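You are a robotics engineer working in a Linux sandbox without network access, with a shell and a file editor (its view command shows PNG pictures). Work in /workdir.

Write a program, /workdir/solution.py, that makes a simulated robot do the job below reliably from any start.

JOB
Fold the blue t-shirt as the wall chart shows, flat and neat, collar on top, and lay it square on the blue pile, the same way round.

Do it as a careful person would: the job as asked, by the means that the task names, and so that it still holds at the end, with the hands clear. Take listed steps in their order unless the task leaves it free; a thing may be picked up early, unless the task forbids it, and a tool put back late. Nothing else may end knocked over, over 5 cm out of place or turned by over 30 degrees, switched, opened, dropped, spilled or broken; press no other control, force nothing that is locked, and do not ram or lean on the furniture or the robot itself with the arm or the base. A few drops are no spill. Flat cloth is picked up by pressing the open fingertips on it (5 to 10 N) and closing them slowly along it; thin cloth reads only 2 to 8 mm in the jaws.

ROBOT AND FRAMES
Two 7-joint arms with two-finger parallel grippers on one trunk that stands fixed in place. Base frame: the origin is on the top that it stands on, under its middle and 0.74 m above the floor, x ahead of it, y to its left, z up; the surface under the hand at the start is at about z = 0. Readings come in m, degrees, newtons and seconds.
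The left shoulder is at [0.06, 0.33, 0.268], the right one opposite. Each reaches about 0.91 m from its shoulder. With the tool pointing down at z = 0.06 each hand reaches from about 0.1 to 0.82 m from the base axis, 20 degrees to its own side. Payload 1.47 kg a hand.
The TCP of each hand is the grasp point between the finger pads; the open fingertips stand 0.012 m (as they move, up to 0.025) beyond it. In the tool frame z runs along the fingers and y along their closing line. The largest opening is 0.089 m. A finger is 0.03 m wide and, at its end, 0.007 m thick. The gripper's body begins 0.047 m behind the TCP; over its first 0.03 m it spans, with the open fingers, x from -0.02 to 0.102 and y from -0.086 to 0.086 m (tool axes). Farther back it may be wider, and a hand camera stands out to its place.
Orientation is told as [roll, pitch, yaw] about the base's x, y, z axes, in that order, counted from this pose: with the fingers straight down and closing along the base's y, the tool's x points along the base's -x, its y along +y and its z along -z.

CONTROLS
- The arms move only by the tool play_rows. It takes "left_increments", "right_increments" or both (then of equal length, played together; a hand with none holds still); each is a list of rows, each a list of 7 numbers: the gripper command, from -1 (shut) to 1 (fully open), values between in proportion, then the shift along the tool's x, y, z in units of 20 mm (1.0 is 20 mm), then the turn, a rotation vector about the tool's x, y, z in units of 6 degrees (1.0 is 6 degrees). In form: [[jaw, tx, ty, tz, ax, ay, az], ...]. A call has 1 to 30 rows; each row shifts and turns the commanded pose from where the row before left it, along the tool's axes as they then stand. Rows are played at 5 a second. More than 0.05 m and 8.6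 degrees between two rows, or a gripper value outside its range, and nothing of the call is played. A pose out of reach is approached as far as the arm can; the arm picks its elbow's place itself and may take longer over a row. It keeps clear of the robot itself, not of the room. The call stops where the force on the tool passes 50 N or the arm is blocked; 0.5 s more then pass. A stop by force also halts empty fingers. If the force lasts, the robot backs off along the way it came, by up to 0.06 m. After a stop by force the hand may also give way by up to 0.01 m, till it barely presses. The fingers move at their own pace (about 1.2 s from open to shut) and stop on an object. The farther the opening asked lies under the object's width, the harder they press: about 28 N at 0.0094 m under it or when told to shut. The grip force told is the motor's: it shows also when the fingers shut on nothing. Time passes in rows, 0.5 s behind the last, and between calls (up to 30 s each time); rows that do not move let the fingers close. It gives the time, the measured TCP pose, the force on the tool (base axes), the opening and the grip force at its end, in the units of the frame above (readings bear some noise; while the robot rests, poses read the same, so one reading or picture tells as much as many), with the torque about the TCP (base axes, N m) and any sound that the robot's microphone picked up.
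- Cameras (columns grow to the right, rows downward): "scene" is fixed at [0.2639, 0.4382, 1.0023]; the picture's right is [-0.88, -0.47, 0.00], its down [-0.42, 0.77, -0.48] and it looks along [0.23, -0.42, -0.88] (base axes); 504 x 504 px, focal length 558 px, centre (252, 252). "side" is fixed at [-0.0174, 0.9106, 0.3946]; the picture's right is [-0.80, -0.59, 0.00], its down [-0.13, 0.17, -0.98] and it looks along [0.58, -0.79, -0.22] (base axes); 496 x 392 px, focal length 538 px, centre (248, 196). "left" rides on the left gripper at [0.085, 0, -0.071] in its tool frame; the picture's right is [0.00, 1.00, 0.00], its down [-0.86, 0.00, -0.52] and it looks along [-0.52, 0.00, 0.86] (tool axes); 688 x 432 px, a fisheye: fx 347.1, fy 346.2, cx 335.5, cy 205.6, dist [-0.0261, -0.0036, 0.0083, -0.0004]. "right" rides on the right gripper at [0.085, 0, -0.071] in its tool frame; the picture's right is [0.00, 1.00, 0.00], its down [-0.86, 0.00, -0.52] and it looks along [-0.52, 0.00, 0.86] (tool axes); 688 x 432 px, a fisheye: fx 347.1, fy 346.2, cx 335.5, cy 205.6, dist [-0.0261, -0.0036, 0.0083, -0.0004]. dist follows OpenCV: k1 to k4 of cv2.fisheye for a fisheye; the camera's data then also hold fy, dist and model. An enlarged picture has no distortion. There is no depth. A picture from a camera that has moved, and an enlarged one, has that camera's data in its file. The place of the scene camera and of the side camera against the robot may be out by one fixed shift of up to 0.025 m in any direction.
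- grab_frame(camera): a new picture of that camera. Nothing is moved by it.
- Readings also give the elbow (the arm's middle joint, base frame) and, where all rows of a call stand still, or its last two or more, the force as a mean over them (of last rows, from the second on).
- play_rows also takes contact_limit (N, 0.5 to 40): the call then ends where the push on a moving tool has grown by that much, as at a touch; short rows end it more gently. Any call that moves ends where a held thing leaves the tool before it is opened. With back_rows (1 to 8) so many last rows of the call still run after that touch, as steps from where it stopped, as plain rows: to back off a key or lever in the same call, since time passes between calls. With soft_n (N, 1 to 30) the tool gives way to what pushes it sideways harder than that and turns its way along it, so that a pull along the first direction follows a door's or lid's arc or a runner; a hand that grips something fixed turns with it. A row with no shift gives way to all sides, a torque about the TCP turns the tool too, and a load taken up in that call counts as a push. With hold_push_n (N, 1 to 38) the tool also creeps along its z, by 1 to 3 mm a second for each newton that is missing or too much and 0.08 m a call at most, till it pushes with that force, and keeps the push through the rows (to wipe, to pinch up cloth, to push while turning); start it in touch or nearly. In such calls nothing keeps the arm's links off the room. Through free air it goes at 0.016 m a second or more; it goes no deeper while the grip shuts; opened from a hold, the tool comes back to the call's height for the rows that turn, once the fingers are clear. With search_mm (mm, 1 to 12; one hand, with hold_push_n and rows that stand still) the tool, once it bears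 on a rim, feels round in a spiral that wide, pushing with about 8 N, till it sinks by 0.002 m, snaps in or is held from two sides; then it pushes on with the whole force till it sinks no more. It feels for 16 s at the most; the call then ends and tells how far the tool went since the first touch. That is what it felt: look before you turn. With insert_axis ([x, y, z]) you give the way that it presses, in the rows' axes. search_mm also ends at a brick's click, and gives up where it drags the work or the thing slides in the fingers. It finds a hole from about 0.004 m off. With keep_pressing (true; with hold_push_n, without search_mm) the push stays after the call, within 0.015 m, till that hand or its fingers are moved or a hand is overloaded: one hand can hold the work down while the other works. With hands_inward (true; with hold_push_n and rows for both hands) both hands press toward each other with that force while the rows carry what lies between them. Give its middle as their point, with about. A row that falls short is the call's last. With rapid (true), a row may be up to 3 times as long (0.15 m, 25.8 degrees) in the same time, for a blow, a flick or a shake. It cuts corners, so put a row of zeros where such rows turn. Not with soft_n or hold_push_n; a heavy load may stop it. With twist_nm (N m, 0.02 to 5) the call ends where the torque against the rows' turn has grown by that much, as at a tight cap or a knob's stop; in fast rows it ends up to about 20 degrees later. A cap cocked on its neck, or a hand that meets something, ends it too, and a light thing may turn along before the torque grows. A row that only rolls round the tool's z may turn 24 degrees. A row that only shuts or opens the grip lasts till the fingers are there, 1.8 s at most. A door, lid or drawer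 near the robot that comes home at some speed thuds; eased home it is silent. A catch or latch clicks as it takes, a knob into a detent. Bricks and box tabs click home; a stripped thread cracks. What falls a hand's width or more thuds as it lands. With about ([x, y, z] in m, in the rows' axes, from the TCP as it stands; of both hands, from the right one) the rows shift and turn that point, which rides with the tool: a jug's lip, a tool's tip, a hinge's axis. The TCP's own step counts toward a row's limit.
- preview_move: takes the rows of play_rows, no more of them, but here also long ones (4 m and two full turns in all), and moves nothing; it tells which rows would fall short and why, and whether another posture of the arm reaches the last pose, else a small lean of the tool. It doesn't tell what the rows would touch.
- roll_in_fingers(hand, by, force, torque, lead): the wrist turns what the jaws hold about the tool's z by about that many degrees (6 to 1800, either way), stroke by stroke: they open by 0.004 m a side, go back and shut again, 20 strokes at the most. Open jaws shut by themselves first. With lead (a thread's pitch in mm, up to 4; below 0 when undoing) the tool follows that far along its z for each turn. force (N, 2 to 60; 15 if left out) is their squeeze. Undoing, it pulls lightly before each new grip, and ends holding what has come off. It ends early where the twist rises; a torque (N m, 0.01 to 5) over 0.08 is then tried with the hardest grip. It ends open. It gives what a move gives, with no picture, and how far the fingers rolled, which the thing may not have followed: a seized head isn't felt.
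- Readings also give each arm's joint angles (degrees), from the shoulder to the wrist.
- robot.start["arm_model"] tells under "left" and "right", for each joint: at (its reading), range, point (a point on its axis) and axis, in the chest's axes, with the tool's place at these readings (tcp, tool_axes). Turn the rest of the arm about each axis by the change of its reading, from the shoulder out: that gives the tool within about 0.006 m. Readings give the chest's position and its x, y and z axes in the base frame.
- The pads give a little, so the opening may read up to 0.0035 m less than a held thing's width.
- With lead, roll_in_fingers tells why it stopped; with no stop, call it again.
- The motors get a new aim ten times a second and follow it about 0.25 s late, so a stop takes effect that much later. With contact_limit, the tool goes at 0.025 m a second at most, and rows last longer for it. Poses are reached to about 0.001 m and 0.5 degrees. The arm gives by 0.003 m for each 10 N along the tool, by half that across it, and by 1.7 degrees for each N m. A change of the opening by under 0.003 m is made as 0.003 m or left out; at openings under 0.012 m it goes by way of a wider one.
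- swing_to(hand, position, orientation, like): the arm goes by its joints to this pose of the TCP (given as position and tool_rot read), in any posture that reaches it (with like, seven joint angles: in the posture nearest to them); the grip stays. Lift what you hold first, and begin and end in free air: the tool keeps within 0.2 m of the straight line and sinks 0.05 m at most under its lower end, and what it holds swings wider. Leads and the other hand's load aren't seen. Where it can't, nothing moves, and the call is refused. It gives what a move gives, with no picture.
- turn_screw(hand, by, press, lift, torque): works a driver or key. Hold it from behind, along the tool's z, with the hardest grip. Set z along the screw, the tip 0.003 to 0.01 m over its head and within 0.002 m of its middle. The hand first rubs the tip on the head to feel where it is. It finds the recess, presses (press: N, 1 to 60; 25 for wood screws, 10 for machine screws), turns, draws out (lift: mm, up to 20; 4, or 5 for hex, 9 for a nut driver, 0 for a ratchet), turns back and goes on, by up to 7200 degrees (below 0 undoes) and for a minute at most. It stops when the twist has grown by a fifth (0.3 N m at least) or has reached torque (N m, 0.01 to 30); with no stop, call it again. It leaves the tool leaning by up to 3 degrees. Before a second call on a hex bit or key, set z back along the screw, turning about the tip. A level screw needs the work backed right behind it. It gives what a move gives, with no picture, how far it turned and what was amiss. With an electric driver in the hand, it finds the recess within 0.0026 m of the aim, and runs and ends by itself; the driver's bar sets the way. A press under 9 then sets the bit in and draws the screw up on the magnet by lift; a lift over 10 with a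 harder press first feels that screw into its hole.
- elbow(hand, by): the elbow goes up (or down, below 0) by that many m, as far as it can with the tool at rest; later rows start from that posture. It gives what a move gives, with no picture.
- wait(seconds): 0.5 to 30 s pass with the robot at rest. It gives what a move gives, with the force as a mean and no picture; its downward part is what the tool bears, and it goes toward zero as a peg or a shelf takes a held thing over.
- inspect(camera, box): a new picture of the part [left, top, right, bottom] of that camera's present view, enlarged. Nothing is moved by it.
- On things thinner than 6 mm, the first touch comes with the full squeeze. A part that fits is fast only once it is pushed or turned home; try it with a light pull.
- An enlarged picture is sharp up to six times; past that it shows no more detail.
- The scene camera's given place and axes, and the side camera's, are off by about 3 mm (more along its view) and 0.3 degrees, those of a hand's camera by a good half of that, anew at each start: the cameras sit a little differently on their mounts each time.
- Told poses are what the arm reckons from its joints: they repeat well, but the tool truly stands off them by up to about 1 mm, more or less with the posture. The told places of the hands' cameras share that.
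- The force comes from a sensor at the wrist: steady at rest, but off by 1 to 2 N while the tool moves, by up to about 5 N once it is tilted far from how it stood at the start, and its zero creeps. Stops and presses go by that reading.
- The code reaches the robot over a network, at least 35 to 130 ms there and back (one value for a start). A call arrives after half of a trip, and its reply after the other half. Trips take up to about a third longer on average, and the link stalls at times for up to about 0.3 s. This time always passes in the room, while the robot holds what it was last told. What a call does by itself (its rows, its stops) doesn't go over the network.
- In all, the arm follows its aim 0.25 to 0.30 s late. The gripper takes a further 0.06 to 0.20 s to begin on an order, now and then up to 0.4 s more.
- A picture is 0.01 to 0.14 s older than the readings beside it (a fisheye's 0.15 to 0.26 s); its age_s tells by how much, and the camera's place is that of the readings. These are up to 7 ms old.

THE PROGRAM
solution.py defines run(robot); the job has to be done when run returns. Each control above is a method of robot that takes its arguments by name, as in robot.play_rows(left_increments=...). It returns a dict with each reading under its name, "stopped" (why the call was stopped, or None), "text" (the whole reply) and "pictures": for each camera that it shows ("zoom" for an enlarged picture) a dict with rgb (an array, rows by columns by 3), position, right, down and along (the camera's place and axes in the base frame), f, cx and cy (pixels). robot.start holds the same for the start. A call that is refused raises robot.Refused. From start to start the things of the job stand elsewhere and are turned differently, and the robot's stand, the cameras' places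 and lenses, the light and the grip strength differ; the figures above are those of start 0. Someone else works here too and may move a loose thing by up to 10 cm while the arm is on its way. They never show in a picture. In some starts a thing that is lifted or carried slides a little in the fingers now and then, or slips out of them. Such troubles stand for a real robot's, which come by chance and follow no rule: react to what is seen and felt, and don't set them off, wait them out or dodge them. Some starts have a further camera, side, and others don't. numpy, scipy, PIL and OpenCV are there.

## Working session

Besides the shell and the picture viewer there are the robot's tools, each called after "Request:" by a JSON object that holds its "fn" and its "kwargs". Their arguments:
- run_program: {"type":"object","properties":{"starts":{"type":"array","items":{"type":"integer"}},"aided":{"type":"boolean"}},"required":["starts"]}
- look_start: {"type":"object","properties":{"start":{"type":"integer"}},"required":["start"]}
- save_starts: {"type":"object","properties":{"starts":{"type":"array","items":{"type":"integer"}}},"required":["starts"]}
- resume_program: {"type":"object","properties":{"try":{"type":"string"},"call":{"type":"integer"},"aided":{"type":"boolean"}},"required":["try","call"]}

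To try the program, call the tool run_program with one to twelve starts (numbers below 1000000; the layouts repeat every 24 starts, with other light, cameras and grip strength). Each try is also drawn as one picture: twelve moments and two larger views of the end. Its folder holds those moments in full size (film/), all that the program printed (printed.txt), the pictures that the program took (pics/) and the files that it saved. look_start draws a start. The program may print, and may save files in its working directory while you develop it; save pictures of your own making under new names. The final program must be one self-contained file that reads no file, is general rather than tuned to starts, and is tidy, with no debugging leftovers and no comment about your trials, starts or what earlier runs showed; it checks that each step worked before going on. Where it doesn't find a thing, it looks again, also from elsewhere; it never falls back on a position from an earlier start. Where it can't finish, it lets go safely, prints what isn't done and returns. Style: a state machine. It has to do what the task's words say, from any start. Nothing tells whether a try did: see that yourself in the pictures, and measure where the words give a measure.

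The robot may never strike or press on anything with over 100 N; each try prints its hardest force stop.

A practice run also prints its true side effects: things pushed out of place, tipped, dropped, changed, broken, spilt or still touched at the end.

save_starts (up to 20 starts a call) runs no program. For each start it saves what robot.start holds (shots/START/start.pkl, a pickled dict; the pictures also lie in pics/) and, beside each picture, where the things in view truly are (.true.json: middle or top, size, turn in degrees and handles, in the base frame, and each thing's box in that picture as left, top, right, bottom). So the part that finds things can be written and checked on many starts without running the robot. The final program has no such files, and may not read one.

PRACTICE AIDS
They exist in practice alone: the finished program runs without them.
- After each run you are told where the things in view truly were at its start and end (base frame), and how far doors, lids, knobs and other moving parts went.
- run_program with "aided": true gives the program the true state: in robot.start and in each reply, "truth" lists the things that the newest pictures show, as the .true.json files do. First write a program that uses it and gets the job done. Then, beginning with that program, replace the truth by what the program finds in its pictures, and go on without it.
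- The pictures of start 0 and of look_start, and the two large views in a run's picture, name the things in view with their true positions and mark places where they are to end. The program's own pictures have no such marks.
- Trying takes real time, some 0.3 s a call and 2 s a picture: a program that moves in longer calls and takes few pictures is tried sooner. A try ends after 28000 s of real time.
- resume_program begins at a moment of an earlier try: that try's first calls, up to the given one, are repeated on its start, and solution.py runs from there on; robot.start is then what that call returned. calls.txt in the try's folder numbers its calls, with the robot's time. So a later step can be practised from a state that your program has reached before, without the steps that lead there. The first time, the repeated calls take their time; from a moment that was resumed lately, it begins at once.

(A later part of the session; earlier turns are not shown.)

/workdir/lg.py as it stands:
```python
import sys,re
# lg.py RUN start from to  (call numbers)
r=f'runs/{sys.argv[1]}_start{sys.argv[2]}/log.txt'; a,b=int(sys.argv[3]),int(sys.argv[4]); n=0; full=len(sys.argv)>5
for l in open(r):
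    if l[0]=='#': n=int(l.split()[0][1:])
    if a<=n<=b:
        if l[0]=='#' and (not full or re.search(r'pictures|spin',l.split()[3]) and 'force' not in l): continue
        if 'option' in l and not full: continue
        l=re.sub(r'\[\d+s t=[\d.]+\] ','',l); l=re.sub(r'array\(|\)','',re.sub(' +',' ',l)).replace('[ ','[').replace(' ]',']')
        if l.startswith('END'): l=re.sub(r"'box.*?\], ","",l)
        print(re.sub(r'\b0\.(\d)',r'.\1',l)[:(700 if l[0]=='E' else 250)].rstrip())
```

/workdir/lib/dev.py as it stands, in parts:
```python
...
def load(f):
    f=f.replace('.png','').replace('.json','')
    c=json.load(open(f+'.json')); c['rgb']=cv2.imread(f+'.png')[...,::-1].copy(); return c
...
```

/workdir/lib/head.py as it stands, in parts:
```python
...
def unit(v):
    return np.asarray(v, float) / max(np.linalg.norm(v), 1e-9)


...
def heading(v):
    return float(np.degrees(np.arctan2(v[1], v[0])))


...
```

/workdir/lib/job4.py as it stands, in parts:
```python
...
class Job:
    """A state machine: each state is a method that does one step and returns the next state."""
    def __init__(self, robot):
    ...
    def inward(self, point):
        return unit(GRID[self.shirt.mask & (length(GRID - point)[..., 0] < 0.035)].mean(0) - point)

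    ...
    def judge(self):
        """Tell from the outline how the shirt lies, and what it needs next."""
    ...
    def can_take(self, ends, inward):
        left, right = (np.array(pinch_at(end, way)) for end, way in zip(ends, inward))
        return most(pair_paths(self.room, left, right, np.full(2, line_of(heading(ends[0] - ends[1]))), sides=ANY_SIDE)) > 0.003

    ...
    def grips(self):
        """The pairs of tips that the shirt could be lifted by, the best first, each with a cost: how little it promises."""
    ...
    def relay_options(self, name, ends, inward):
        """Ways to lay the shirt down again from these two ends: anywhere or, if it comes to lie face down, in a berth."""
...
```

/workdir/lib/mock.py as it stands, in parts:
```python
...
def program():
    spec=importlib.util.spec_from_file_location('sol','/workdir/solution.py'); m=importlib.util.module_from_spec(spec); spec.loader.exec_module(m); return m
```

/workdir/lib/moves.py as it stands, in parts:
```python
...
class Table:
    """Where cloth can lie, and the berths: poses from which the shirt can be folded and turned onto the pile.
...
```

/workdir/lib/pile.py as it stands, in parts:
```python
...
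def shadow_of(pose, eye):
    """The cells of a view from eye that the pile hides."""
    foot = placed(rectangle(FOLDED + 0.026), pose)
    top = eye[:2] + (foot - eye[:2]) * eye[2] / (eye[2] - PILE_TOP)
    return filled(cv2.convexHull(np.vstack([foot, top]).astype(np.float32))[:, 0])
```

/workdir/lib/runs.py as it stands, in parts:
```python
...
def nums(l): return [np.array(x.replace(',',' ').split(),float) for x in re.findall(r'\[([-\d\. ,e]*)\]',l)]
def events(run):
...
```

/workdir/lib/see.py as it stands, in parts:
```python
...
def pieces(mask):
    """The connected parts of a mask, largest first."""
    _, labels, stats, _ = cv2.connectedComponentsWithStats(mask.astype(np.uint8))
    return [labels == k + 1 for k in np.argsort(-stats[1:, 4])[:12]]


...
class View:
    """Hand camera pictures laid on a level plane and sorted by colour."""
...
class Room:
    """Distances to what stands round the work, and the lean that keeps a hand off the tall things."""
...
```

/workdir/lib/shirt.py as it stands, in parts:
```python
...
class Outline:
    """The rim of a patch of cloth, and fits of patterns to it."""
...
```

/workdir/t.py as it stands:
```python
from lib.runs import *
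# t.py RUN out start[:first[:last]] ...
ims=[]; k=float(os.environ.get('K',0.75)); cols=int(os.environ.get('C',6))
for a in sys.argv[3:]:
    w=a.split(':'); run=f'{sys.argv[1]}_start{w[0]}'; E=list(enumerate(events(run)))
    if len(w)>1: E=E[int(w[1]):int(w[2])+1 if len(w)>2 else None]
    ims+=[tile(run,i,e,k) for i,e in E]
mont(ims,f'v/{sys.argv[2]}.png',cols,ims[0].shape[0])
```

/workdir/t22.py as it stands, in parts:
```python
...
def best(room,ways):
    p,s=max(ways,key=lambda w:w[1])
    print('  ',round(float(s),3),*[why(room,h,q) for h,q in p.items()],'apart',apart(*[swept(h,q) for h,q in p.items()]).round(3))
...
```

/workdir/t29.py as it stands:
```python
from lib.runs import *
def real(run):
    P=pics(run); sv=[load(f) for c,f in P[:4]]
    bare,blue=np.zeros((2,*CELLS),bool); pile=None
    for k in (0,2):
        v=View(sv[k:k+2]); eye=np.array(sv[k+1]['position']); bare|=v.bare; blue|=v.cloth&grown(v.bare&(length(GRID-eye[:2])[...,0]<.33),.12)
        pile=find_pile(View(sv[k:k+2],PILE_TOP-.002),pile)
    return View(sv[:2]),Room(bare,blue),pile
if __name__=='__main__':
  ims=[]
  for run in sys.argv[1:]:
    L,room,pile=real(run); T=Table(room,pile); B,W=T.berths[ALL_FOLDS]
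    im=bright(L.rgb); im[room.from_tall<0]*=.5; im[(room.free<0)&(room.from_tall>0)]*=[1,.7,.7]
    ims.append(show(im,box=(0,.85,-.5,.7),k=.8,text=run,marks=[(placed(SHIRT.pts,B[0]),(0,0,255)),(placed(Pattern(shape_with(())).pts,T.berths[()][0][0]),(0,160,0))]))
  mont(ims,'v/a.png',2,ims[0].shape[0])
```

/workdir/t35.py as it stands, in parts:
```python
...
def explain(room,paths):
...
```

```bash
cd /workdir; export OMP_NUM_THREADS=1; for s in 107 112 104 116; do n=$(grep -n '^TURN' runs/021_start$s/log.txt | tail -1 | cut -d: -f1); sed -n "$((n-1)),$((n+9))p" runs/021_start$s/log.txt | sed 's/  */ /g; s/\[\[.*//' | cut -c1-260 | grep -E 'way|carry|take|let_go' ; echo; done
```

```text
 way -0.004 (np.float64(-0.004), 
#267 [2687s t=518.7] take/poise | l [0.27 0.24 0.38] [46 0 0] F[-0.1, 0.0, 0.2] w88.4 | r [ 0.299 -0.24 0.379] [-12 0 0] F[0.5, 0.1, 0.1] w88.8 [21, -45, 1, 124, 1, 101, 68] [10, -40, 6, 122, 4, 98, 27]
#268 [2691s t=521.7] transfer/take | l [ 0.416 -0.01 0.035] [ 31 -17 1] F[0.4, -0.3, 0.3] w54.5 | r [ 0.307 -0.073 0.034] [31 7 16] F[0.2, 0.2, 0.4] w54.0 [28, 29, 12, 106, 5, 60, 68] [44, -7, 7, 164, 40, 9, -20]
#269 [2697s t=522.8] transfer/take | l [ 0.417 -0.011 0.013] [ 31 -17 1] F[0.1, -0.2, 0.6] w54.5 | r [ 0.307 -0.072 0.012] [31 7 16] F[0.4, 0.0, 0.0] w54.0 [29, 32, 12, 106, 4, 57, 68] [48, -1, 5, 162, 57, 4, -34]
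#270 [2723s t=525.0] transfer/take | l [0.403 0.009 0.007] [ 31 -17 1] F[0.8, -2.5, 9.2] w6.4 | r [ 0.296 -0.048 0.01 ] [31 7 16] F[2.4, -0.7, 6.0] w7.2 [28, 28, 12, 113, 5, 53, 66] [52, 2, 7, 160, 58, 2, -30]
#271 [2812s t=531.6] transfer/carry | l [ 0.213 -0.187 0.056] [ 82 -2 -14] F[1.4, -3.5, 2.3] w5.6 | r [ 0.194 -0.315 0.06 ] [ 81 -26 25] F[2.0, 3.2, 0.8] w6.8
#272 [2829s t=533.0] transfer/let_go | l [ 0.204 -0.183 0.054] [ 82 -2 -13] F[0.3, -0.6, 0.8] w21.6 | r [ 0.186 -0.314 0.061] [ 82 -26 25] F[0.9, -0.5, 2.7] w21.6
#273 [2839s t=534.2] transfer/let_go | l [ 0.205 -0.173 0.138] [ 82 -2 -13] F[0.0, 0.0, 0.0] w21.6 | r [ 0.203 -0.33 0.139] [ 82 -26 25] F[0.3, 0.1, -0.5] w21.6

 way -0.0 (np.float64(-0.0), 
#251 [2602s t=449.1] take/poise | l [0.27 0.24 0.38] [26 0 0] F[-0.7, 0.1, 0.2] w88.8 | r [ 0.3 -0.24 0.38] [-18 0 0] F[-0.4, 0.1, 0.4] w88.8 [19, -45, 2, 124, 2, 100, 47] [8, -40, 7, 122, 4, 98, 32]
#252 [2603s t=450.6] take/poise | l [0.27 0.24 0.38] [26 0 0] F[-0.7, 0.1, 0.1] w88.8 | r [ 0.3 -0.24 0.38] [-49 0 0] F[-0.3, -0.1, 0.5] w88.8 [19, -45, 2, 124, 2, 100, 47] [18, -40, 2, 122, 1, 98, 68]
#253 [2609s t=453.1] transfer/take | l [0.165 0.016 0.034] [-25 8 -14] F[-0.6, -0.1, 0.4] w54.0 | r [ 0.29 -0.045 0.035] [-25 -17 -3] F[-0.6, 0.1, 0.5] w54.0 [45, -14, 37, 171, 25, 6, 33] [29, 9, 17, 136, 10, 50, 64]
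#254 [2619s t=454.1] transfer/take | l [0.167 0.014 0.013] [-25 8 -15] F[-0.9, 0.0, 0.3] w54.0 | r [ 0.292 -0.048 0.013] [-25 -17 -3] F[-0.5, -0.1, 0.6] w54.0 [36, -6, 44, 171, 20, -4, 36] [29, 12, 16, 137, 9, 46, 63]
#255 [2663s t=456.6] transfer/take | l [ 0.155 -0.01 0.01 ] [-25 9 -15] F[-0.2, 1.0, 3.7] w7.1 | r [ 0.281 -0.07 0.008] [-25 -17 -3] F[-0.7, 1.1, 11.7] w8.8 [1, -6, 80, 168, 8, -3, 48] [28, 9, 16, 142, 10, 44, 61]
#256 [2759s t=463.0] transfer/carry | l [ 0.386 -0.043 0.059] [-72 4 -14] F[0.6, -0.5, 1.3] w6.7 | r [ 0.427 -0.182 0.057] [-72 -4 13] F[1.1, 2.2, 4.2] w8.0
#257 [2777s t=464.2] transfer/let_go | l [ 0.378 -0.045 0.057] [-72 4 -14] F[-0.6, 0.2, 0.3] w22.1 | r [ 0.419 -0.184 0.055] [-73 -4 13] F[-0.6, 0.0, 1.1] w22.1
#258 [2788s t=465.4] transfer/let_go | l [ 0.375 -0.036 0.142] [-72 4 -14] F[-0.7, 0.1, -0.1] w22.1 | r [ 0.42 -0.194 0.14 ] [-73 -4 13] F[-0.5, 0.2, 0.2] w22.1

 way 0.02 (np.float64(0.02), 
#404 [3419s t=752.9] take/poise | l [0.27 0.24 0.381] [-127 0 0] F[0.5, -0.5, 1.0] w88.8 | r [ 0.299 -0.24 0.38 ] [0 0 0] F[-0.7, 0.5, -0.4] w88.8 [21, -45, 1, 124, 1, 101, -105] [16, -40, 2, 122, 2, 98, 18]
#405 [3422s t=756.1] take/poise | l [0.27 0.239 0.381] [-127 0 0] F[0.4, -0.6, 0.9] w88.8 | r [ 0.3 -0.241 0.38 ] [-128 0 0] F[-0.7, 0.7, -0.2] w88.8 [21, -45, 1, 124, 1, 101, -105] [17, -40, 2, 122, 1, 98, 147]
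#406 [3427s t=759.5] transfer/take | l [0.534 0.221 0.033] [-111 -14 -9] F[0.1, -0.5, 0.7] w53.6 | r [0.486 0.099 0.035] [-110 -5 17] F[-0.6, 1.0, -0.3] w54.0 [14, 27, -7, 109, 17, 58, -114] [27, 34, 15, 104, 13, 37, 140]
#407 [3431s t=760.5] transfer/take | l [0.535 0.22 0.013] [-111 -14 -9] F[0.5, -0.4, 1.0] w53.6 | r [0.485 0.097 0.012] [-111 -4 17] F[-0.8, 1.0, -0.4] w54.0 [14, 29, -6, 110, 17, 56, -114] [28, 36, 15, 105, 13, 33, 140]
#408 [3463s t=762.6] transfer/take | l [0.51 0.229 0.007] [-111 -14 -10] F[2.1, -1.1, 8.1] w5.6 | r [0.463 0.11 0.009] [-111 -3 17] F[1.6, 1.1, 8.3] w7.1 [13, 26, -6, 116, 18, 52, -116] [30, 35, 15, 108, 13, 30, 142]
#409 [3543s t=768.0] transfer/carry | l [0.127 0.046 0.057] [-66 2 -9] F[2.0, -1.5, 2.8] w4.3 | r [ 0.182 -0.08 0.057] [-66 -8 11] F[-0.4, 3.5, 1.3] w6.9
#410 [3561s t=769.3] transfer/let_go | l [0.118 0.043 0.056] [-66 2 -9] F[0.7, -0.5, 1.5] w22.4 | r [ 0.174 -0.084 0.057] [-66 -8 11] F[-1.0, 0.9, 0.1] w22.0
#411 [3573s t=771.3] transfer/let_go | l [0.118 0.05 0.141] [-66 2 -9] F[0.2, -0.3, 0.7] w22.4 | r [ 0.179 -0.091 0.142] [-66 -8 11] F[-0.7, 0.5, -0.5] w22.0

 way 0.024 (np.float64(0.024), 
#173 [1869s t=358.9] take/poise | l [0.27 0.24 0.38] [-76 0 0] F[0.3, 0.2, 0.2] w88.4 | r [ 0.299 -0.24 0.38 ] [-22 0 0] F[-0.6, -0.5, 0.4] w88.7 [22, -45, 1, 124, 1, 100, -53] [8, -40, 7, 122, 5, 99, 36]
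#174 [1871s t=361.2] take/poise | l [0.27 0.24 0.38] [-76 0 0] F[0.4, 0.3, -0.1] w88.4 | r [ 0.3 -0.241 0.38 ] [-92 0 0] F[-0.7, -0.6, 0.4] w88.7 [22, -45, 1, 124, 1, 100, -53] [17, -40, 2, 122, 1, 98, 111]
#175 [1874s t=364.1] transfer/take | l [0.309 0.153 0.035] [-73 -6 -16] F[0.5, 0.0, 0.2] w53.7 | r [0.352 0.021 0.035] [-72 -14 10] F[-0.8, -1.0, 0.0] w54.1 [35, -12, -8, 163, 32, 30, -74] [28, 16, 16, 128, 19, 41, 101]
#176 [1882s t=365.2] transfer/take | l [0.311 0.15 0.013] [-73 -5 -16] F[0.3, -0.3, 0.0] w53.7 | r [0.351 0.019 0.012] [-73 -14 10] F[-0.8, -0.9, 0.2] w54.1 [37, -6, -8, 162, 40, 26, -80] [28, 19, 16, 129, 20, 37, 100]
#177 [1932s t=367.7] transfer/take | l [0.287 0.14 0.007] [-72 -5 -16] F[2.2, 0.8, 7.6] w8.2 | r [0.328 0.014 0.008] [-73 -13 11] F[0.5, 0.4, 10.7] w8.8 [40, -8, -6, 166, 45, 22, -80] [28, 17, 18, 134, 23, 34, 99]
#178 [2045s t=373.5] transfer/carry | l [ 0.283 -0.109 0.055] [-59 7 -12] F[1.8, -1.0, 1.3] w7.5 | r [ 0.356 -0.231 0.057] [-58 -7 12] F[-0.5, 1.7, 2.1] w8.2
#179 [2072s t=374.9] transfer/let_go | l [ 0.275 -0.112 0.055] [-59 7 -12] F[0.3, -0.3, 0.1] w22.4 | r [ 0.349 -0.235 0.056] [-58 -7 12] F[-0.7, -0.7, 0.2] w22.1
#180 [2087s t=376.3] transfer/let_go | l [ 0.27 -0.104 0.14 ] [-59 7 -12] F[0.2, 0.1, 0.1] w22.4 | r [ 0.354 -0.243 0.141] [-58 -7 12] F[-0.7, -0.8, 0.0] w22.1
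```

```bash
cd /workdir && export OMP_NUM_THREADS=1; K=0.55 C=8 python3 t.py 021 a 97
```

```text
(no output)
```

View /workdir/v/a.png

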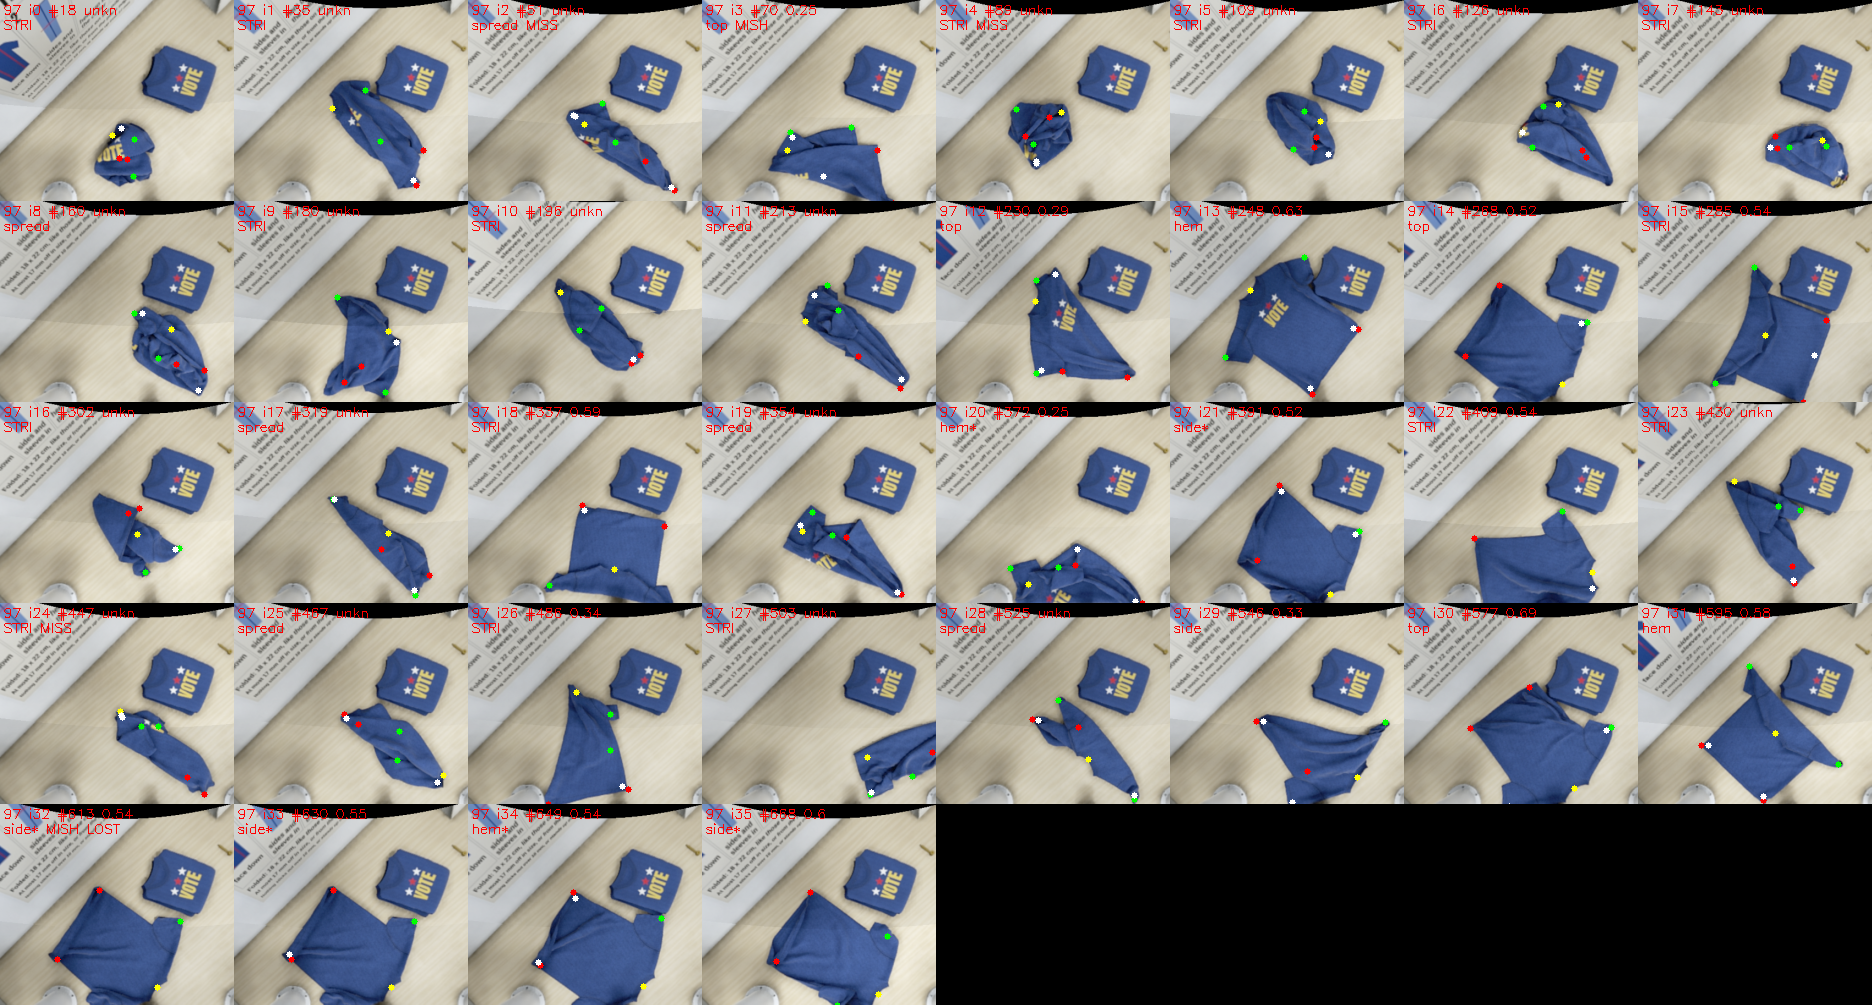

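```bash
cd /workdir && export OMP_NUM_THREADS=1; python3 lg.py 021 97 248 290 f | grep -v -E 'poise|pictures|rest' | cut -c1-230 | head -62; S=0.33 N=480 C=3 python3 z.py 021 e 97:13 97:14 97:32 97:30 97:15 97:22
```

```text
LOOK 248 pile [.484 -.091 69.147] area .1308 [[.076, .03, .008], [.313, -.135, .011], [.572, .059, .004], [.211, .346, .011]] [.455, .258, .002] .91 .037
JUDGE .63 [.196 -.056 52.891] up True 791 parts [.96 .98 .85 .32] hems [0. .156] [.003 -.146] sleeves [.326 .24] [.311 -.234]
 grip hem .003
 option hem 1 False -.045 [.14 -.17 70.]
 option hem -1 False -.043 [.34 .27 240.]
 option hem -1 True -.999 [.346 .218 228.526]
 grip side .005
 option side 1 False -.041 [.14 .27 -60.]
 option side -1 False -.091 [.22 .27 280.]
 option side -1 True -.154 [.365 -.075 175.43]
 grip side .019
 option side 1 False -.042 [.08 -.25 40.]
 option side 1 True -.111 [.083 -.252 35.233]
 option side -1 False -.065 [.34 .13 190.]
 grip top .097
 option top 1 False -.042 [.08 .01 -10.]
 option top -1 False -.013 [.36 -.01 130.]
 no: left hand would fall short: row 9 (row 9: the arm would meet the other arm; short by .072 m and .0 degrees; another posture of the arm reaches the last pose right hand would fall short: row 9 (row 9: the arm would meet the ot
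RELAY hem [.095 .039] [.314 -.118] [.34 .27 240.] -.106 expect ([.352, .285, -118.526], np.False_ turns [[54.0, -4.0, -5.0], [60.0, -20.0, -1.0]] [[-36.0, .0, .0], [-30.0, 5.0, 5.0]]
#253 transfer/take | l [.077 .051 .029] [54 -4 -5] F[-.4, -.1, .4] w39.6 | r [.302 -.133 .026] [-35 0 0] F[-.4, .5, .3] w40.0 [53, -22, 39, 169, 39, 28, 110] [25, -9, 15, 161, 5, 28, 71]
#254 transfer/take | l [.079 .05 .004] [54 -4 -5] F[-.3, .2, .2] w39.6 | r [.302 -.135 .004] [-36 0 0] F[-.3, .8, .3] w40.0 [52, -13, 41, 170, 40, 19, 108] [24, -4, 16, 162, 3, 22, 72]
#255 transfer/take | l [.096 .037 .003] [54 -4 -6] F[-1.1, 1.3, 5.5] w1.5 | r [.315 -.118 .002] [-36 0 0] F[-1.5, -.9, 7.9] w4.0 [48, -10, 40, 167, 36, 17, 108] [24, 0, 16, 158, 0, 22, 75]
#256 transfer/carry | l [-.018 -.077 .44] [60 -35 0] F[-.8, .3, -.5] w1.5 | r [.219 -.212 .435] [-30 -4 -3] F[-.3, .7, -.2] w3.5
#257 transfer/carry | l [.221 .339 .015] [60 -19 -1] F[-.8, -.4, .2] w1.5 | r [.456 .2 .01] [-30 5 5] F[-1.0, .4, -.1] w3.5
#258 transfer/let_go | l [.225 .344 .015] [60 -19 -1] F[-.7, .2, .0] w23.5 | r [.459 .205 .011] [-30 5 5] F[-.4, .5, .4] w23.5
#259 transfer/let_go | l [.238 .345 .098] [60 -19 -1] F[-1.1, .1, -.2] w23.5 | r [.456 .202 .096] [-30 5 5] F[-.5, .5, .3] w24.0
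LOOK 268 pile [.484 -.09 68.904] area .1284 [[.213, .325, .027], [.47, .202, .004], [.337, -.12, .008], [.0, .162, .007]] [.113, -.027, .002] .87 .033
JUDGE .52 [.384 .292 -131.959] down True 0 parts [.22 .75 .73 .71] hems [.004 .129] [.05 -.16] sleeves [.329 .244] [.339 -.206]
 grip top .021
 option top 1 False -1.032 [.16 -.01 40.]
 option top -1 False -.029 [.32 .19 250.]
 grip side .032
 option side 1 False -1.034 [.06 -.03 30.]
 option side -1 False -.036 [.34 .23 230.]
 option side -1 True -.078 [.394 .223 228.937]
 grip side .072
 option side 1 False -.04 [.12 .23 -40.]
 option side 1 True .007 [.103 .267 301.2]
 option side -1 False -.03 [.22 .25 280.]
RELAY top [.026 .168] [.33 -.097] [.32 .19 250.] -.05 expect ([.195, -.115, 70.981], np.True_ turns [[-41.0, -20.0, 17.0], [-20.0, -30.0, 30.0]] [[-41.0, .0, .0], [-20.0, .0, .0]]
#271 transfer/take | l [.018 .163 .032] [-41 -20 18] F[-.5, .4, .2] w39.6 | r [.325 -.102 .027] [-41 0 0] F[-.2, .4, .3] w40.0 [46, -26, 40, 169, 38, 61, 12] [25, -2, 16, 154, 1, 28, 81]
#272 transfer/take | l [.019 .158 .009] [-41 -20 17] F[-.4, .6, .2] w39.6 | r [.325 -.102 .004] [-41 0 0] F[-.5, .8, .3] w40.0 [45, -18, 43, 169, 39, 53, 11] [24, 3, 16, 154, -1, 24, 82]
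#273 transfer/take | l [.025 .166 .008] [-41 -20 17] F[-1.9, -.5, 6.8] w4.0 | r [.332 -.095 .002] [-41 0 0] F[-1.0, .9, 7.9] w3.5 [44, -19, 42, 170, 38, 53, 10] [24, 4, 16, 152, -3, 23, 83]
#274 transfer/carry | l [-.002 -.107 .358] [-20 -35 0] F[-1.0, .2, -.4] w4.0 | r [.374 -.247 .349] [-20 0 0] F[-.7, .9, .0] w3.5
#275 transfer/carry | l [.129 .26 .02] [-20 -30 29] F[-.4, .3, .1] w3.5 | r [.512 .12 .012] [-20 0 0] F[-.7, .7, .2] w3.5
#276 transfer/let_go | l [.134 .271 .02] [-20 -30 30] F[-.5, .6, -.1] w23.5 | r [.517 .131 .011] [-20 0 0] F[-.6, .6, .3] w23.5
#277 transfer/let_go | l [.156 .259 .098] [-20 -29 30] F[-.5, .7, -.2] w23.5 | r [.519 .139 .099] [-20 0 0] F[-.4, .6, .3] w23.5
LOOK 285 pile [.485 -.092 68.858] area .1053 [[.048, -.051, .002], [.345, -.135, .002], [.537, .126, .011], [.115, .267, .017]] [.289, .085, .012] .74 .028
JUDGE .54 [.196 -.103 68.9] up True 0 parts [.98 .95 .98 0.] hems [-.002 .156] [.014 -.155] sleeves [.324 .224] [.337 -.241]
 grip side .014
 grip side .022
 grip hem .034
 grip top .16
STRING left [.208 -.109] [.42 .19 -130.] .023
#288 transfer/take | l [.214 -.09 .029] [-111 0 0] F[-.3, .0, .4] w40.5 | r [.3 -.24 .38] [0 0 0] F[-.5, .6, .2] w88.9 [40, 15, 29, 133, -13, 35, -31] [16, -40, 2, 122, 2, 98, 18]
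#289 transfer/take | l [.215 -.09 .004] [-110 0 0] F[-.4, .1, .5] w40.5 | r [.3 -.24 .38] [0 0 0] F[-.4, .6, .3] w88.9 [42, 19, 27, 133, -16, 31, -29] [16, -40, 2, 122, 2, 98, 18]
#290 transfer/take | l [.216 -.092 .003] [-110 0 0] F[.1, 1.1, 7.6] w4.8 | r [.3 -.24 .38] [0 0 0] F[-.4, .5, .3] w88.9 [42, 19, 27, 133, -17, 31, -28] [16, -40, 2, 122, 2, 98, 18]
```

View /workdir/v/e.png

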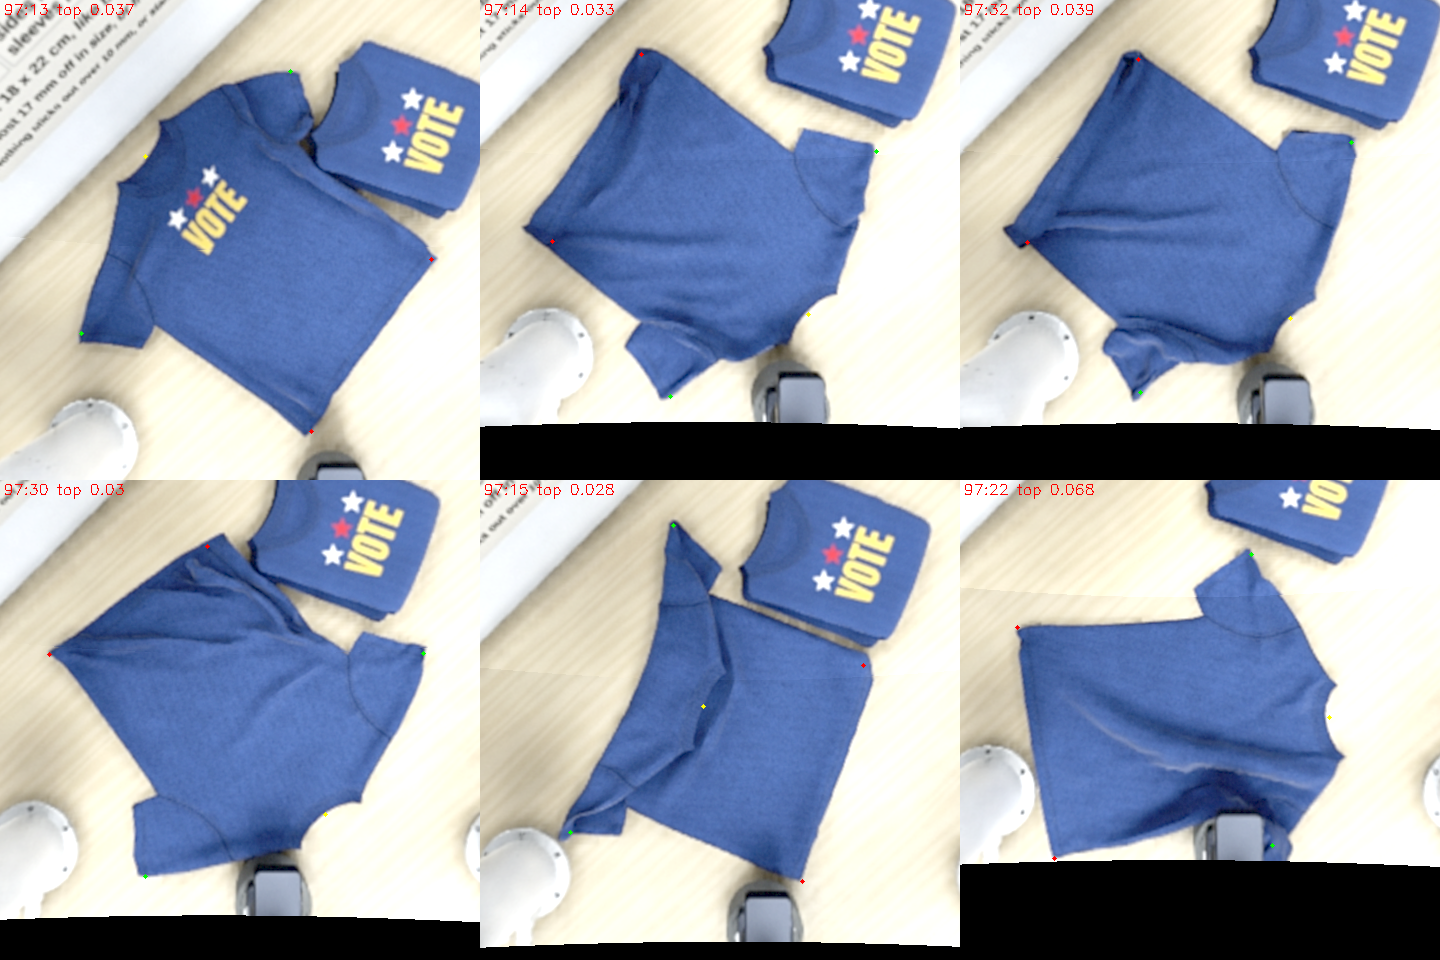

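```bash
cd /workdir && export OMP_NUM_THREADS=1; cat > t40.py <<'E'
from lib.runs import *
rows=[]
def hands(l):
    return [(np.array(m[1].split(),float),np.array(m[2].split(),float),np.array(m[3].split(','),float),float(m[4])) for m in re.finditer(r'\| [lr] \[([^\]]*)\] \[([^\]]*)\] F\[([^\]]*)\] w([\d\.]+)',l)]
for d in sorted(glob.glob('runs/02[012]_start*')):
    E=events(d[5:])
    for i,e in enumerate(E[:-1]):
        if not any(l.startswith('RELAY hem') for l in e['lines']) or e['T'] is None or E[i+1]['T'] is None: continue
        if any(l.startswith(('MISHAP','LOST')) for l in e['lines']): continue
        tk=[l for l in e['calls'] if l.split()[3].endswith('/take')]; ca=[l for l in e['calls'] if l.split()[3].endswith('/carry')]
        if len(ca)<2: continue
        (lp,lo,_,lw),(rp,ro,_,rw)=hands(tk[-1]); C=e['T'][0][:2,:2]
        if np.linalg.norm(C[0]-lp[:2])>np.linalg.norm(C[1]-lp[:2]): C=C[::-1]
        ax=unit(C[0]-C[1]); dl,dr=np.linalg.norm(C[0]-lp[:2]),np.linalg.norm(C[1]-rp[:2])
        if max(dl,dr)>.05: continue
        ol,orr=(C[0]-lp[:2])@ax,-(C[1]-rp[:2])@ax
        H=hands(ca[0]); G=hands(ca[-1]); span=np.linalg.norm(G[0][0][:2]-G[1][0][:2]); a2=unit(H[0][0][:2]-H[1][0][:2])
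        ten=(H[1][2][:2]-H[0][2][:2])@a2/2; a3=unit(G[0][0][:2]-G[1][0][:2]); ten2=(G[1][2][:2]-G[0][2][:2])@a3/2
        cw=[round(abs(np.sin(np.radians(o[0]-heading(ax))))) for o in (lo,ro)]
        J=[l for l in E[i+1]['lines'] if l.startswith('JUDGE')]
        if not J or 'unknown' in J[0]: sc,p0=0,0
        else: sc=float(J[0].split()[1]); p0=nums(J[0])[1][0]
        C2=E[i+1]['T'][0][:2,:2]; J0=[l for l in e['lines'] if l.startswith('JUDGE')][0]
        rows.append((.314-ol-orr-span,f"{d[5:8]}:{d[14:]}:{i} w0 {np.linalg.norm(C[0]-C[1])*1000:.0f} off {ol*1000:.0f},{orr*1000:.0f} d {dl*1000:.0f},{dr*1000:.0f} span {span*1000:.0f} ten {ten:.1f} {ten2:.1f} cw {cw} w {lw},{rw} before {nums(J0)[1][0]:.2f} -> hem {p0:.2f} score {sc} w1 {np.linalg.norm(C2[0]-C2[1])*1000:.0f}"))
for s,t in sorted(rows): print(round(s*1000),t)
E
python3 t40.py
```

```text
-14 021:106:36 w0 322 off 18,22 d 26,29 span 289 ten 0.6 0.6 cw [0, 0] w 3.1,3.7 before 1.00 -> hem 0.83 score 0.8 w1 318
-12 021:107:6 w0 319 off 21,27 d 27,30 span 278 ten 0.2 0.3 cw [1, 0] w 4.0,2.4 before 0.95 -> hem 0.28 score 0.5 w1 286
-11 021:106:26 w0 316 off 24,25 d 26,26 span 276 ten 0.9 0.7 cw [0, 0] w 2.7,5.1 before 0.96 -> hem 0.93 score 0.85 w1 321
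-10 020:81:11 w0 321 off 24,19 d 32,28 span 281 ten 0.1 0.0 cw [0, 0] w 3.2,2.9 before 0.99 -> hem 0.89 score 0.83 w1 307
-10 021:106:5 w0 317 off 22,17 d 27,31 span 284 ten 0.6 0.5 cw [0, 0] w 3.7,2.7 before 0.98 -> hem 0.94 score 0.75 w1 319
-8 020:74:9 w0 319 off 20,17 d 28,27 span 286 ten 0.3 0.6 cw [0, 0] w 3.9,4.5 before 1.00 -> hem 0.98 score 0.84 w1 308
-8 020:81:9 w0 319 off 23,23 d 32,28 span 275 ten 0.2 0.5 cw [0, 0] w 2.4,2.9 before 0.94 -> hem 0.89 score 0.56 w1 308
-8 021:136:2 w0 314 off 19,28 d 30,30 span 274 ten 0.3 -0.2 cw [0, 0] w 4.5,2.5 before 0.97 -> hem 0.95 score 0.52 w1 320
-7 021:116:4 w0 316 off 23,17 d 29,22 span 282 ten 0.1 -0.1 cw [0, 0] w 2.7,2.0 before 1.00 -> hem 0.97 score 0.78 w1 305
-5 021:106:6 w0 319 off 19,18 d 26,24 span 282 ten 0.5 0.3 cw [0, 0] w 2.7,4.1 before 0.94 -> hem 0.71 score 0.85 w1 300
-5 021:106:16 w0 311 off 19,14 d 23,15 span 286 ten 0.4 0.5 cw [0, 0] w 3.7,4.8 before 0.93 -> hem 0.96 score 0.72 w1 297
-5 021:106:31 w0 311 off 24,12 d 32,27 span 283 ten 0.4 0.4 cw [0, 0] w 2.7,2.0 before 1.00 -> hem 0.98 score 0.77 w1 304
-5 021:107:8 w0 314 off 22,11 d 29,21 span 286 ten -0.1 0.0 cw [0, 0] w 3.6,4.0 before 0.99 -> hem 1.00 score 0.82 w1 315
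-3 021:111:6 w0 316 off 16,16 d 28,31 span 285 ten 0.3 0.2 cw [0, 0] w 2.9,4.0 before 1.00 -> hem 1.00 score 0.76 w1 316
-3 021:117:11 w0 312 off 19,21 d 27,29 span 277 ten 0.7 0.6 cw [0, 0] w 5.3,2.4 before 0.99 -> hem 0.98 score 0.77 w1 309
-3 020:85:6 w0 316 off 22,18 d 28,25 span 277 ten 0.1 -0.2 cw [0, 0] w 3.9,2.9 before 0.99 -> hem 0.96 score 0.83 w1 310
0 020:83:12 w0 313 off 15,23 d 22,32 span 276 ten 0.7 0.5 cw [0, 0] w 4.3,2.3 before 0.99 -> hem 0.96 score 0.63 w1 296
0 021:106:15 w0 308 off 25,15 d 28,17 span 274 ten 0.5 0.5 cw [0, 0] w 4.1,3.7 before 0.84 -> hem 0.93 score 0.78 w1 311
1 021:113:4 w0 312 off 16,17 d 26,24 span 280 ten 0.5 0.3 cw [0, 0] w 2.9,4.5 before 0.99 -> hem 0.93 score 0.81 w1 302
1 021:106:21 w0 311 off 11,21 d 19,27 span 281 ten 0.3 0.4 cw [0, 0] w 2.0,2.0 before 0.97 -> hem 0.91 score 0.76 w1 316
1 020:80:15 w0 311 off 17,25 d 28,34 span 271 ten -0.5 0.4 cw [0, 0] w 2.4,2.4 before 0.99 -> hem 0.96 score 0.78 w1 297
1 020:80:4 w0 309 off 8,24 d 25,31 span 280 ten -0.7 0.5 cw [1, 1] w 2.4,2.7 before 0.98 -> hem 0.01 score 0.52 w1 282
3 020:91:9 w0 310 off 15,22 d 23,28 span 273 ten 0.3 0.1 cw [0, 0] w 2.3,2.3 before 1.00 -> hem 0.97 score 0.76 w1 306
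5 021:104:7 w0 302 off 13,16 d 21,24 span 279 ten 0.9 0.1 cw [0, 0] w 2.8,4.3 before 0.97 -> hem 0.97 score 0.64 w1 307
6 021:97:31 w0 302 off 21,11 d 27,15 span 277 ten -0.1 -0.2 cw [1, 0] w 2.4,2.9 before 0.91 -> hem 0.12 score 0.54 w1 295
7 021:121:19 w0 299 off 8,16 d 17,20 span 284 ten 0.1 -0.1 cw [1, 0] w 2.4,2.0 before 0.93 -> hem 0.97 score 0.69 w1 300
7 020:94:11 w0 304 off 18,18 d 20,19 span 270 ten 0.3 0.5 cw [0, 0] w 2.9,1.9 before 0.74 -> hem 0.99 score 0.69 w1 304
8 020:83:7 w0 315 off 15,17 d 22,29 span 274 ten 0.9 0.6 cw [1, 0] w 2.0,2.3 before 0.98 -> hem 0.32 score 0.4 w1 279
10 021:97:34 w0 291 off 10,15 d 16,22 span 279 ten -0.2 0.1 cw [0, 0] w 4.0,3.3 before 0.32 -> hem 0.81 score 0.6 w1 282
13 020:72:8 w0 303 off 24,8 d 32,16 span 270 ten 0.3 0.2 cw [0, 0] w 4.4,3.2 before 0.98 -> hem 0.96 score 0.81 w1 305
18 021:112:6 w0 291 off 10,2 d 15,16 span 284 ten 0.7 0.3 cw [0, 0] w 4.8,2.1 before 0.82 -> hem 0.98 score 0.66 w1 296
20 021:100:5 w0 288 off 9,15 d 21,25 span 270 ten -0.2 -0.1 cw [0, 0] w 2.0,2.0 before 0.92 -> hem 0.99 score 0.72 w1 300
20 021:97:13 w0 289 off 12,8 d 21,17 span 273 ten -0.1 0.3 cw [1, 0] w 1.5,4.0 before 0.96 -> hem 0.22 score 0.52 w1 285
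25 021:104:5 w0 280 off 18,4 d 26,13 span 267 ten 0.2 0.1 cw [1, 0] w 3.2,3.6 before 0.92 -> hem 0.08 score 0.53 w1 273
27 020:94:8 w0 282 off 19,-4 d 19,5 span 272 ten 0.1 0.2 cw [0, 0] w 1.6,2.6 before 0.32 -> hem 0.49 score 0.68 w1 274
49 020:88:11 w0 261 off 19,-20 d 20,35 span 266 ten 0.2 0.2 cw [0, 1] w 4.3,3.6 before 0.23 -> hem 0.33 score 0.51 w1 293
66 021:106:29 w0 236 off -1,-20 d 14,26 span 269 ten 0.2 0.0 cw [0, 0] w 3.7,2.4 before 0.61 -> hem 0.88 score 0.49 w1 243
88 020:73:8 w0 185 off -20,-20 d 26,21 span 266 ten 0.2 0.2 cw [0, 0] w 4.8,3.6 before 0.14 -> hem 0.96 score 0.46 w1 218
```

```bash
cd /workdir && export OMP_NUM_THREADS=1; cat > t41.py <<'E'
from lib.runs import *
from lib.mock import program
from t29 import real
import t35
P=program(); P.log=lambda *a:None
class FakeArms:
    def can(s,p): return True
TABLES={}
def job(run,i):
    if run not in TABLES:
        L,room,pile=real(run); r=P.Room.__new__(P.Room); r.__dict__=room.__dict__; TABLES[run]=(r,pile,P.Table(r,pile),events(run))
    room,pile,T,E=TABLES[run]; e=E[i]
    J=P.Job.__new__(P.Job); P.Arms=lambda r:FakeArms(); J.__init__(None); J.room,J.pile,J.table=room,pile,T
    pictures=[load(f) for f in e['pair']]; eye=np.array(pictures[-1]['position'])
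    J.view,J.hidden=P.View(pictures,0.003),P.shadow_of(pile,eye)
    J.shirt=P.Outline(P.pieces(ndimage.binary_opening(J.view.cloth&~J.hidden&(room.from_tall>-.03)))[0]); J.next=J.judge(); return J
if __name__=='__main__':
  for a in sys.argv[1:]:
    r,s,i=a.split(':'); J=job(f'{r}_start{s}',int(i)); print('=====',a,J.pose,J.face_up,J.scores)
    tips=[t for c,n,t in J.grips() if n=='hem'][0]; inward=np.array([J.inward(t) for t in tips]); ends=tips+.024*inward
    for S in ((0,180),(35,215),(-35,145),(0,35,-35,180,215,145),(0,90,180,270)):
        P.ANY_SIDE=S; best={}
        for order in ([0,1],[1,0]):
            if J.can_take(ends[order],inward[order]):
                for o in J.relay_options('hem',ends[order],inward[order]):
                    k=(o[4],bool(o[5][1]))
                    if k not in best or o[0]>best[k][0]: best[k]=o
        print(S,*[f"final={k[0]} up={k[1]} {o[0]:.3f} {o[2].round(2)} |" for k,o in sorted(best.items())])
        if S==(0,180):
            for k,o in best.items():
                if not k[1]: t35.explain(J.room,o[1])
E
python3 t41.py 021:97:13 021:97:31 021:104:5 021:107:6 2>&1 | sed 's/np.int64//g; s/  */ /g' | cut -c1-250
```

```text
===== 021:97:13 [ 0.196 -0.056 52.878] True [0.6338916326822984]
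(0, 180)
(35, 215) final=False up=False -0.092 [ 0.38 0.23 230. ] | final=False up=True -0.110 [ 0.08 -0.23 60. ] | final=True up=False -0.008 [ 0.35 0.22 228.51] |
(-35, 145)
(0, 35, -35, 180, 215, 145) final=False up=False -0.083 [ 0.38 0.23 230. ] | final=False up=True -0.101 [ 0.08 -0.23 60. ] | final=True up=False 0.001 [ 0.35 0.22 228.51] |
(0, 90, 180, 270) final=False up=False -0.103 [ 0.34 0.27 240. ] | final=False up=True -0.105 [ 0.14 -0.17 70. ] | final=True up=False -0.999 [ 0.35 0.22 228.51] |
===== 021:97:31 [ 0.15 0.204 -45.857] False [0.5813888434326809]
(0, 180)
(35, 215)
(-35, 145) final=False up=False -1.104 [ 0.18 -0.09 80. ] | final=False up=True -0.106 [ 0.34 0.25 240. ] | final=True up=False -0.074 [ 0.15 0.25 303.45] |
(0, 35, -35, 180, 215, 145) final=False up=False -0.134 [ 0.08 0.21 -30. ] | final=False up=True -0.087 [ 0.34 0.27 240. ] | final=True up=False -0.065 [ 0.15 0.25 303.45] |
(0, 90, 180, 270) final=False up=False -0.133 [ 0.08 0.21 -30. ] | final=False up=True -0.099 [ 0.34 0.27 240. ] | final=True up=False -0.072 [ 0.15 0.25 303.45] |
===== 021:104:5 [0.26 0.338 8.788] True [0.5922217978125931]
(0, 180) final=False up=False -0.040 [ 0.54 0.21 140. ] | final=False up=True -0.044 [0.2 0.33 0. ] | final=True up=False -0.025 [ 0.52 0.15 126.99] |
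 left wall (0.034, 'leg', 5, 'ball', 3) robot (0.056, 'leg', 0, 'ball', 7) back (0.105, 'leg', -2, 'ball', 9) d 0.186 0.518 tw -5.0 61.0 elb 0.151 tilt 14.0 end [ 0.63 0.31 0.01 50. 0. 0. ]
 right wall (0.173, 'leg', 6, 'ball', 1) robot (0.052, 'leg', 3, 'ball', 0) back (0.166, 'leg', -2, 'ball', 0) d 0.514 0.622 tw -30.0 36.0 elb 0.164 tilt 40.0 end [ 0.45 0.11 0.01 50. 0. 0. ]
 apart 0.008 leg 3 balls ((13), (4))
 left wall (0.016, 'leg', 5, 'ball', 3) robot (0.056, 'leg', 0, 'ball', 7) back (0.105, 'leg', -2, 'ball', 9) d 0.186 0.545 tw -7.0 58.0 elb 0.151 tilt 14.0 end [ 0.63 0.23 0.01 36.99 0. 0. ]
 right wall (0.177, 'leg', -2, 'ball', 1) robot (0.068, 'leg', 3, 'ball', 0) back (0.166, 'leg', -2, 'ball', 0) d 0.462 0.62 tw -43.0 36.0 elb 0.164 tilt 46.0 end [ 0.42 0.07 0.01 36.99 0. 0. ]
 apart 0.002 leg 3 balls ((12), (5))
(35, 215) final=False up=False -0.079 [ 0.6 0.31 160. ] | final=False up=True -0.056 [0.18 0.35 0. ] | final=True up=False -0.004 [ 0.56 -0.02 96.99] |
(-35, 145) final=False up=False -0.061 [ 0.62 0.35 170. ] | final=False up=True -0.057 [0.18 0.35 0. ] | final=True up=False -0.040 [ 0.5 -0.14 86.99] |
(0, 35, -35, 180, 215, 145) final=False up=False -0.036 [ 0.6 0.31 160. ] | final=False up=True -0.033 [0.18 0.35 0. ] | final=True up=False 0.005 [ 0.56 -0.02 96.99] |
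(0, 90, 180, 270) final=False up=False -0.036 [ 0.6 0.31 160. ] | final=False up=True -0.033 [0.18 0.35 0. ] | final=True up=False -0.006 [ 0.55 0.03 116.99] |
===== 021:107:6 [0.159 0.212 2.124] True [0.5513559922819363]
(0, 180)
(35, 215)
(-35, 145) final=False up=False -0.068 [ 0.3 -0.09 90. ] | final=False up=True -1.069 [ 0.22 -0.07 70. ] | final=True up=False -0.007 [ 0.26 -0.11 88.22] |
(0, 35, -35, 180, 215, 145) final=False up=False -0.058 [ 0.3 -0.09 90. ] | final=False up=True -1.060 [ 0.22 -0.07 70. ] | final=True up=False 0.002 [ 0.26 -0.11 88.22] |
(0, 90, 180, 270) final=False up=False -0.064 [ 0.32 -0.07 90. ] | final=False up=True -0.064 [ 0.3 -0.09 90. ] | final=True up=False -0.003 [ 0.34 -0.07 98.22] |
```

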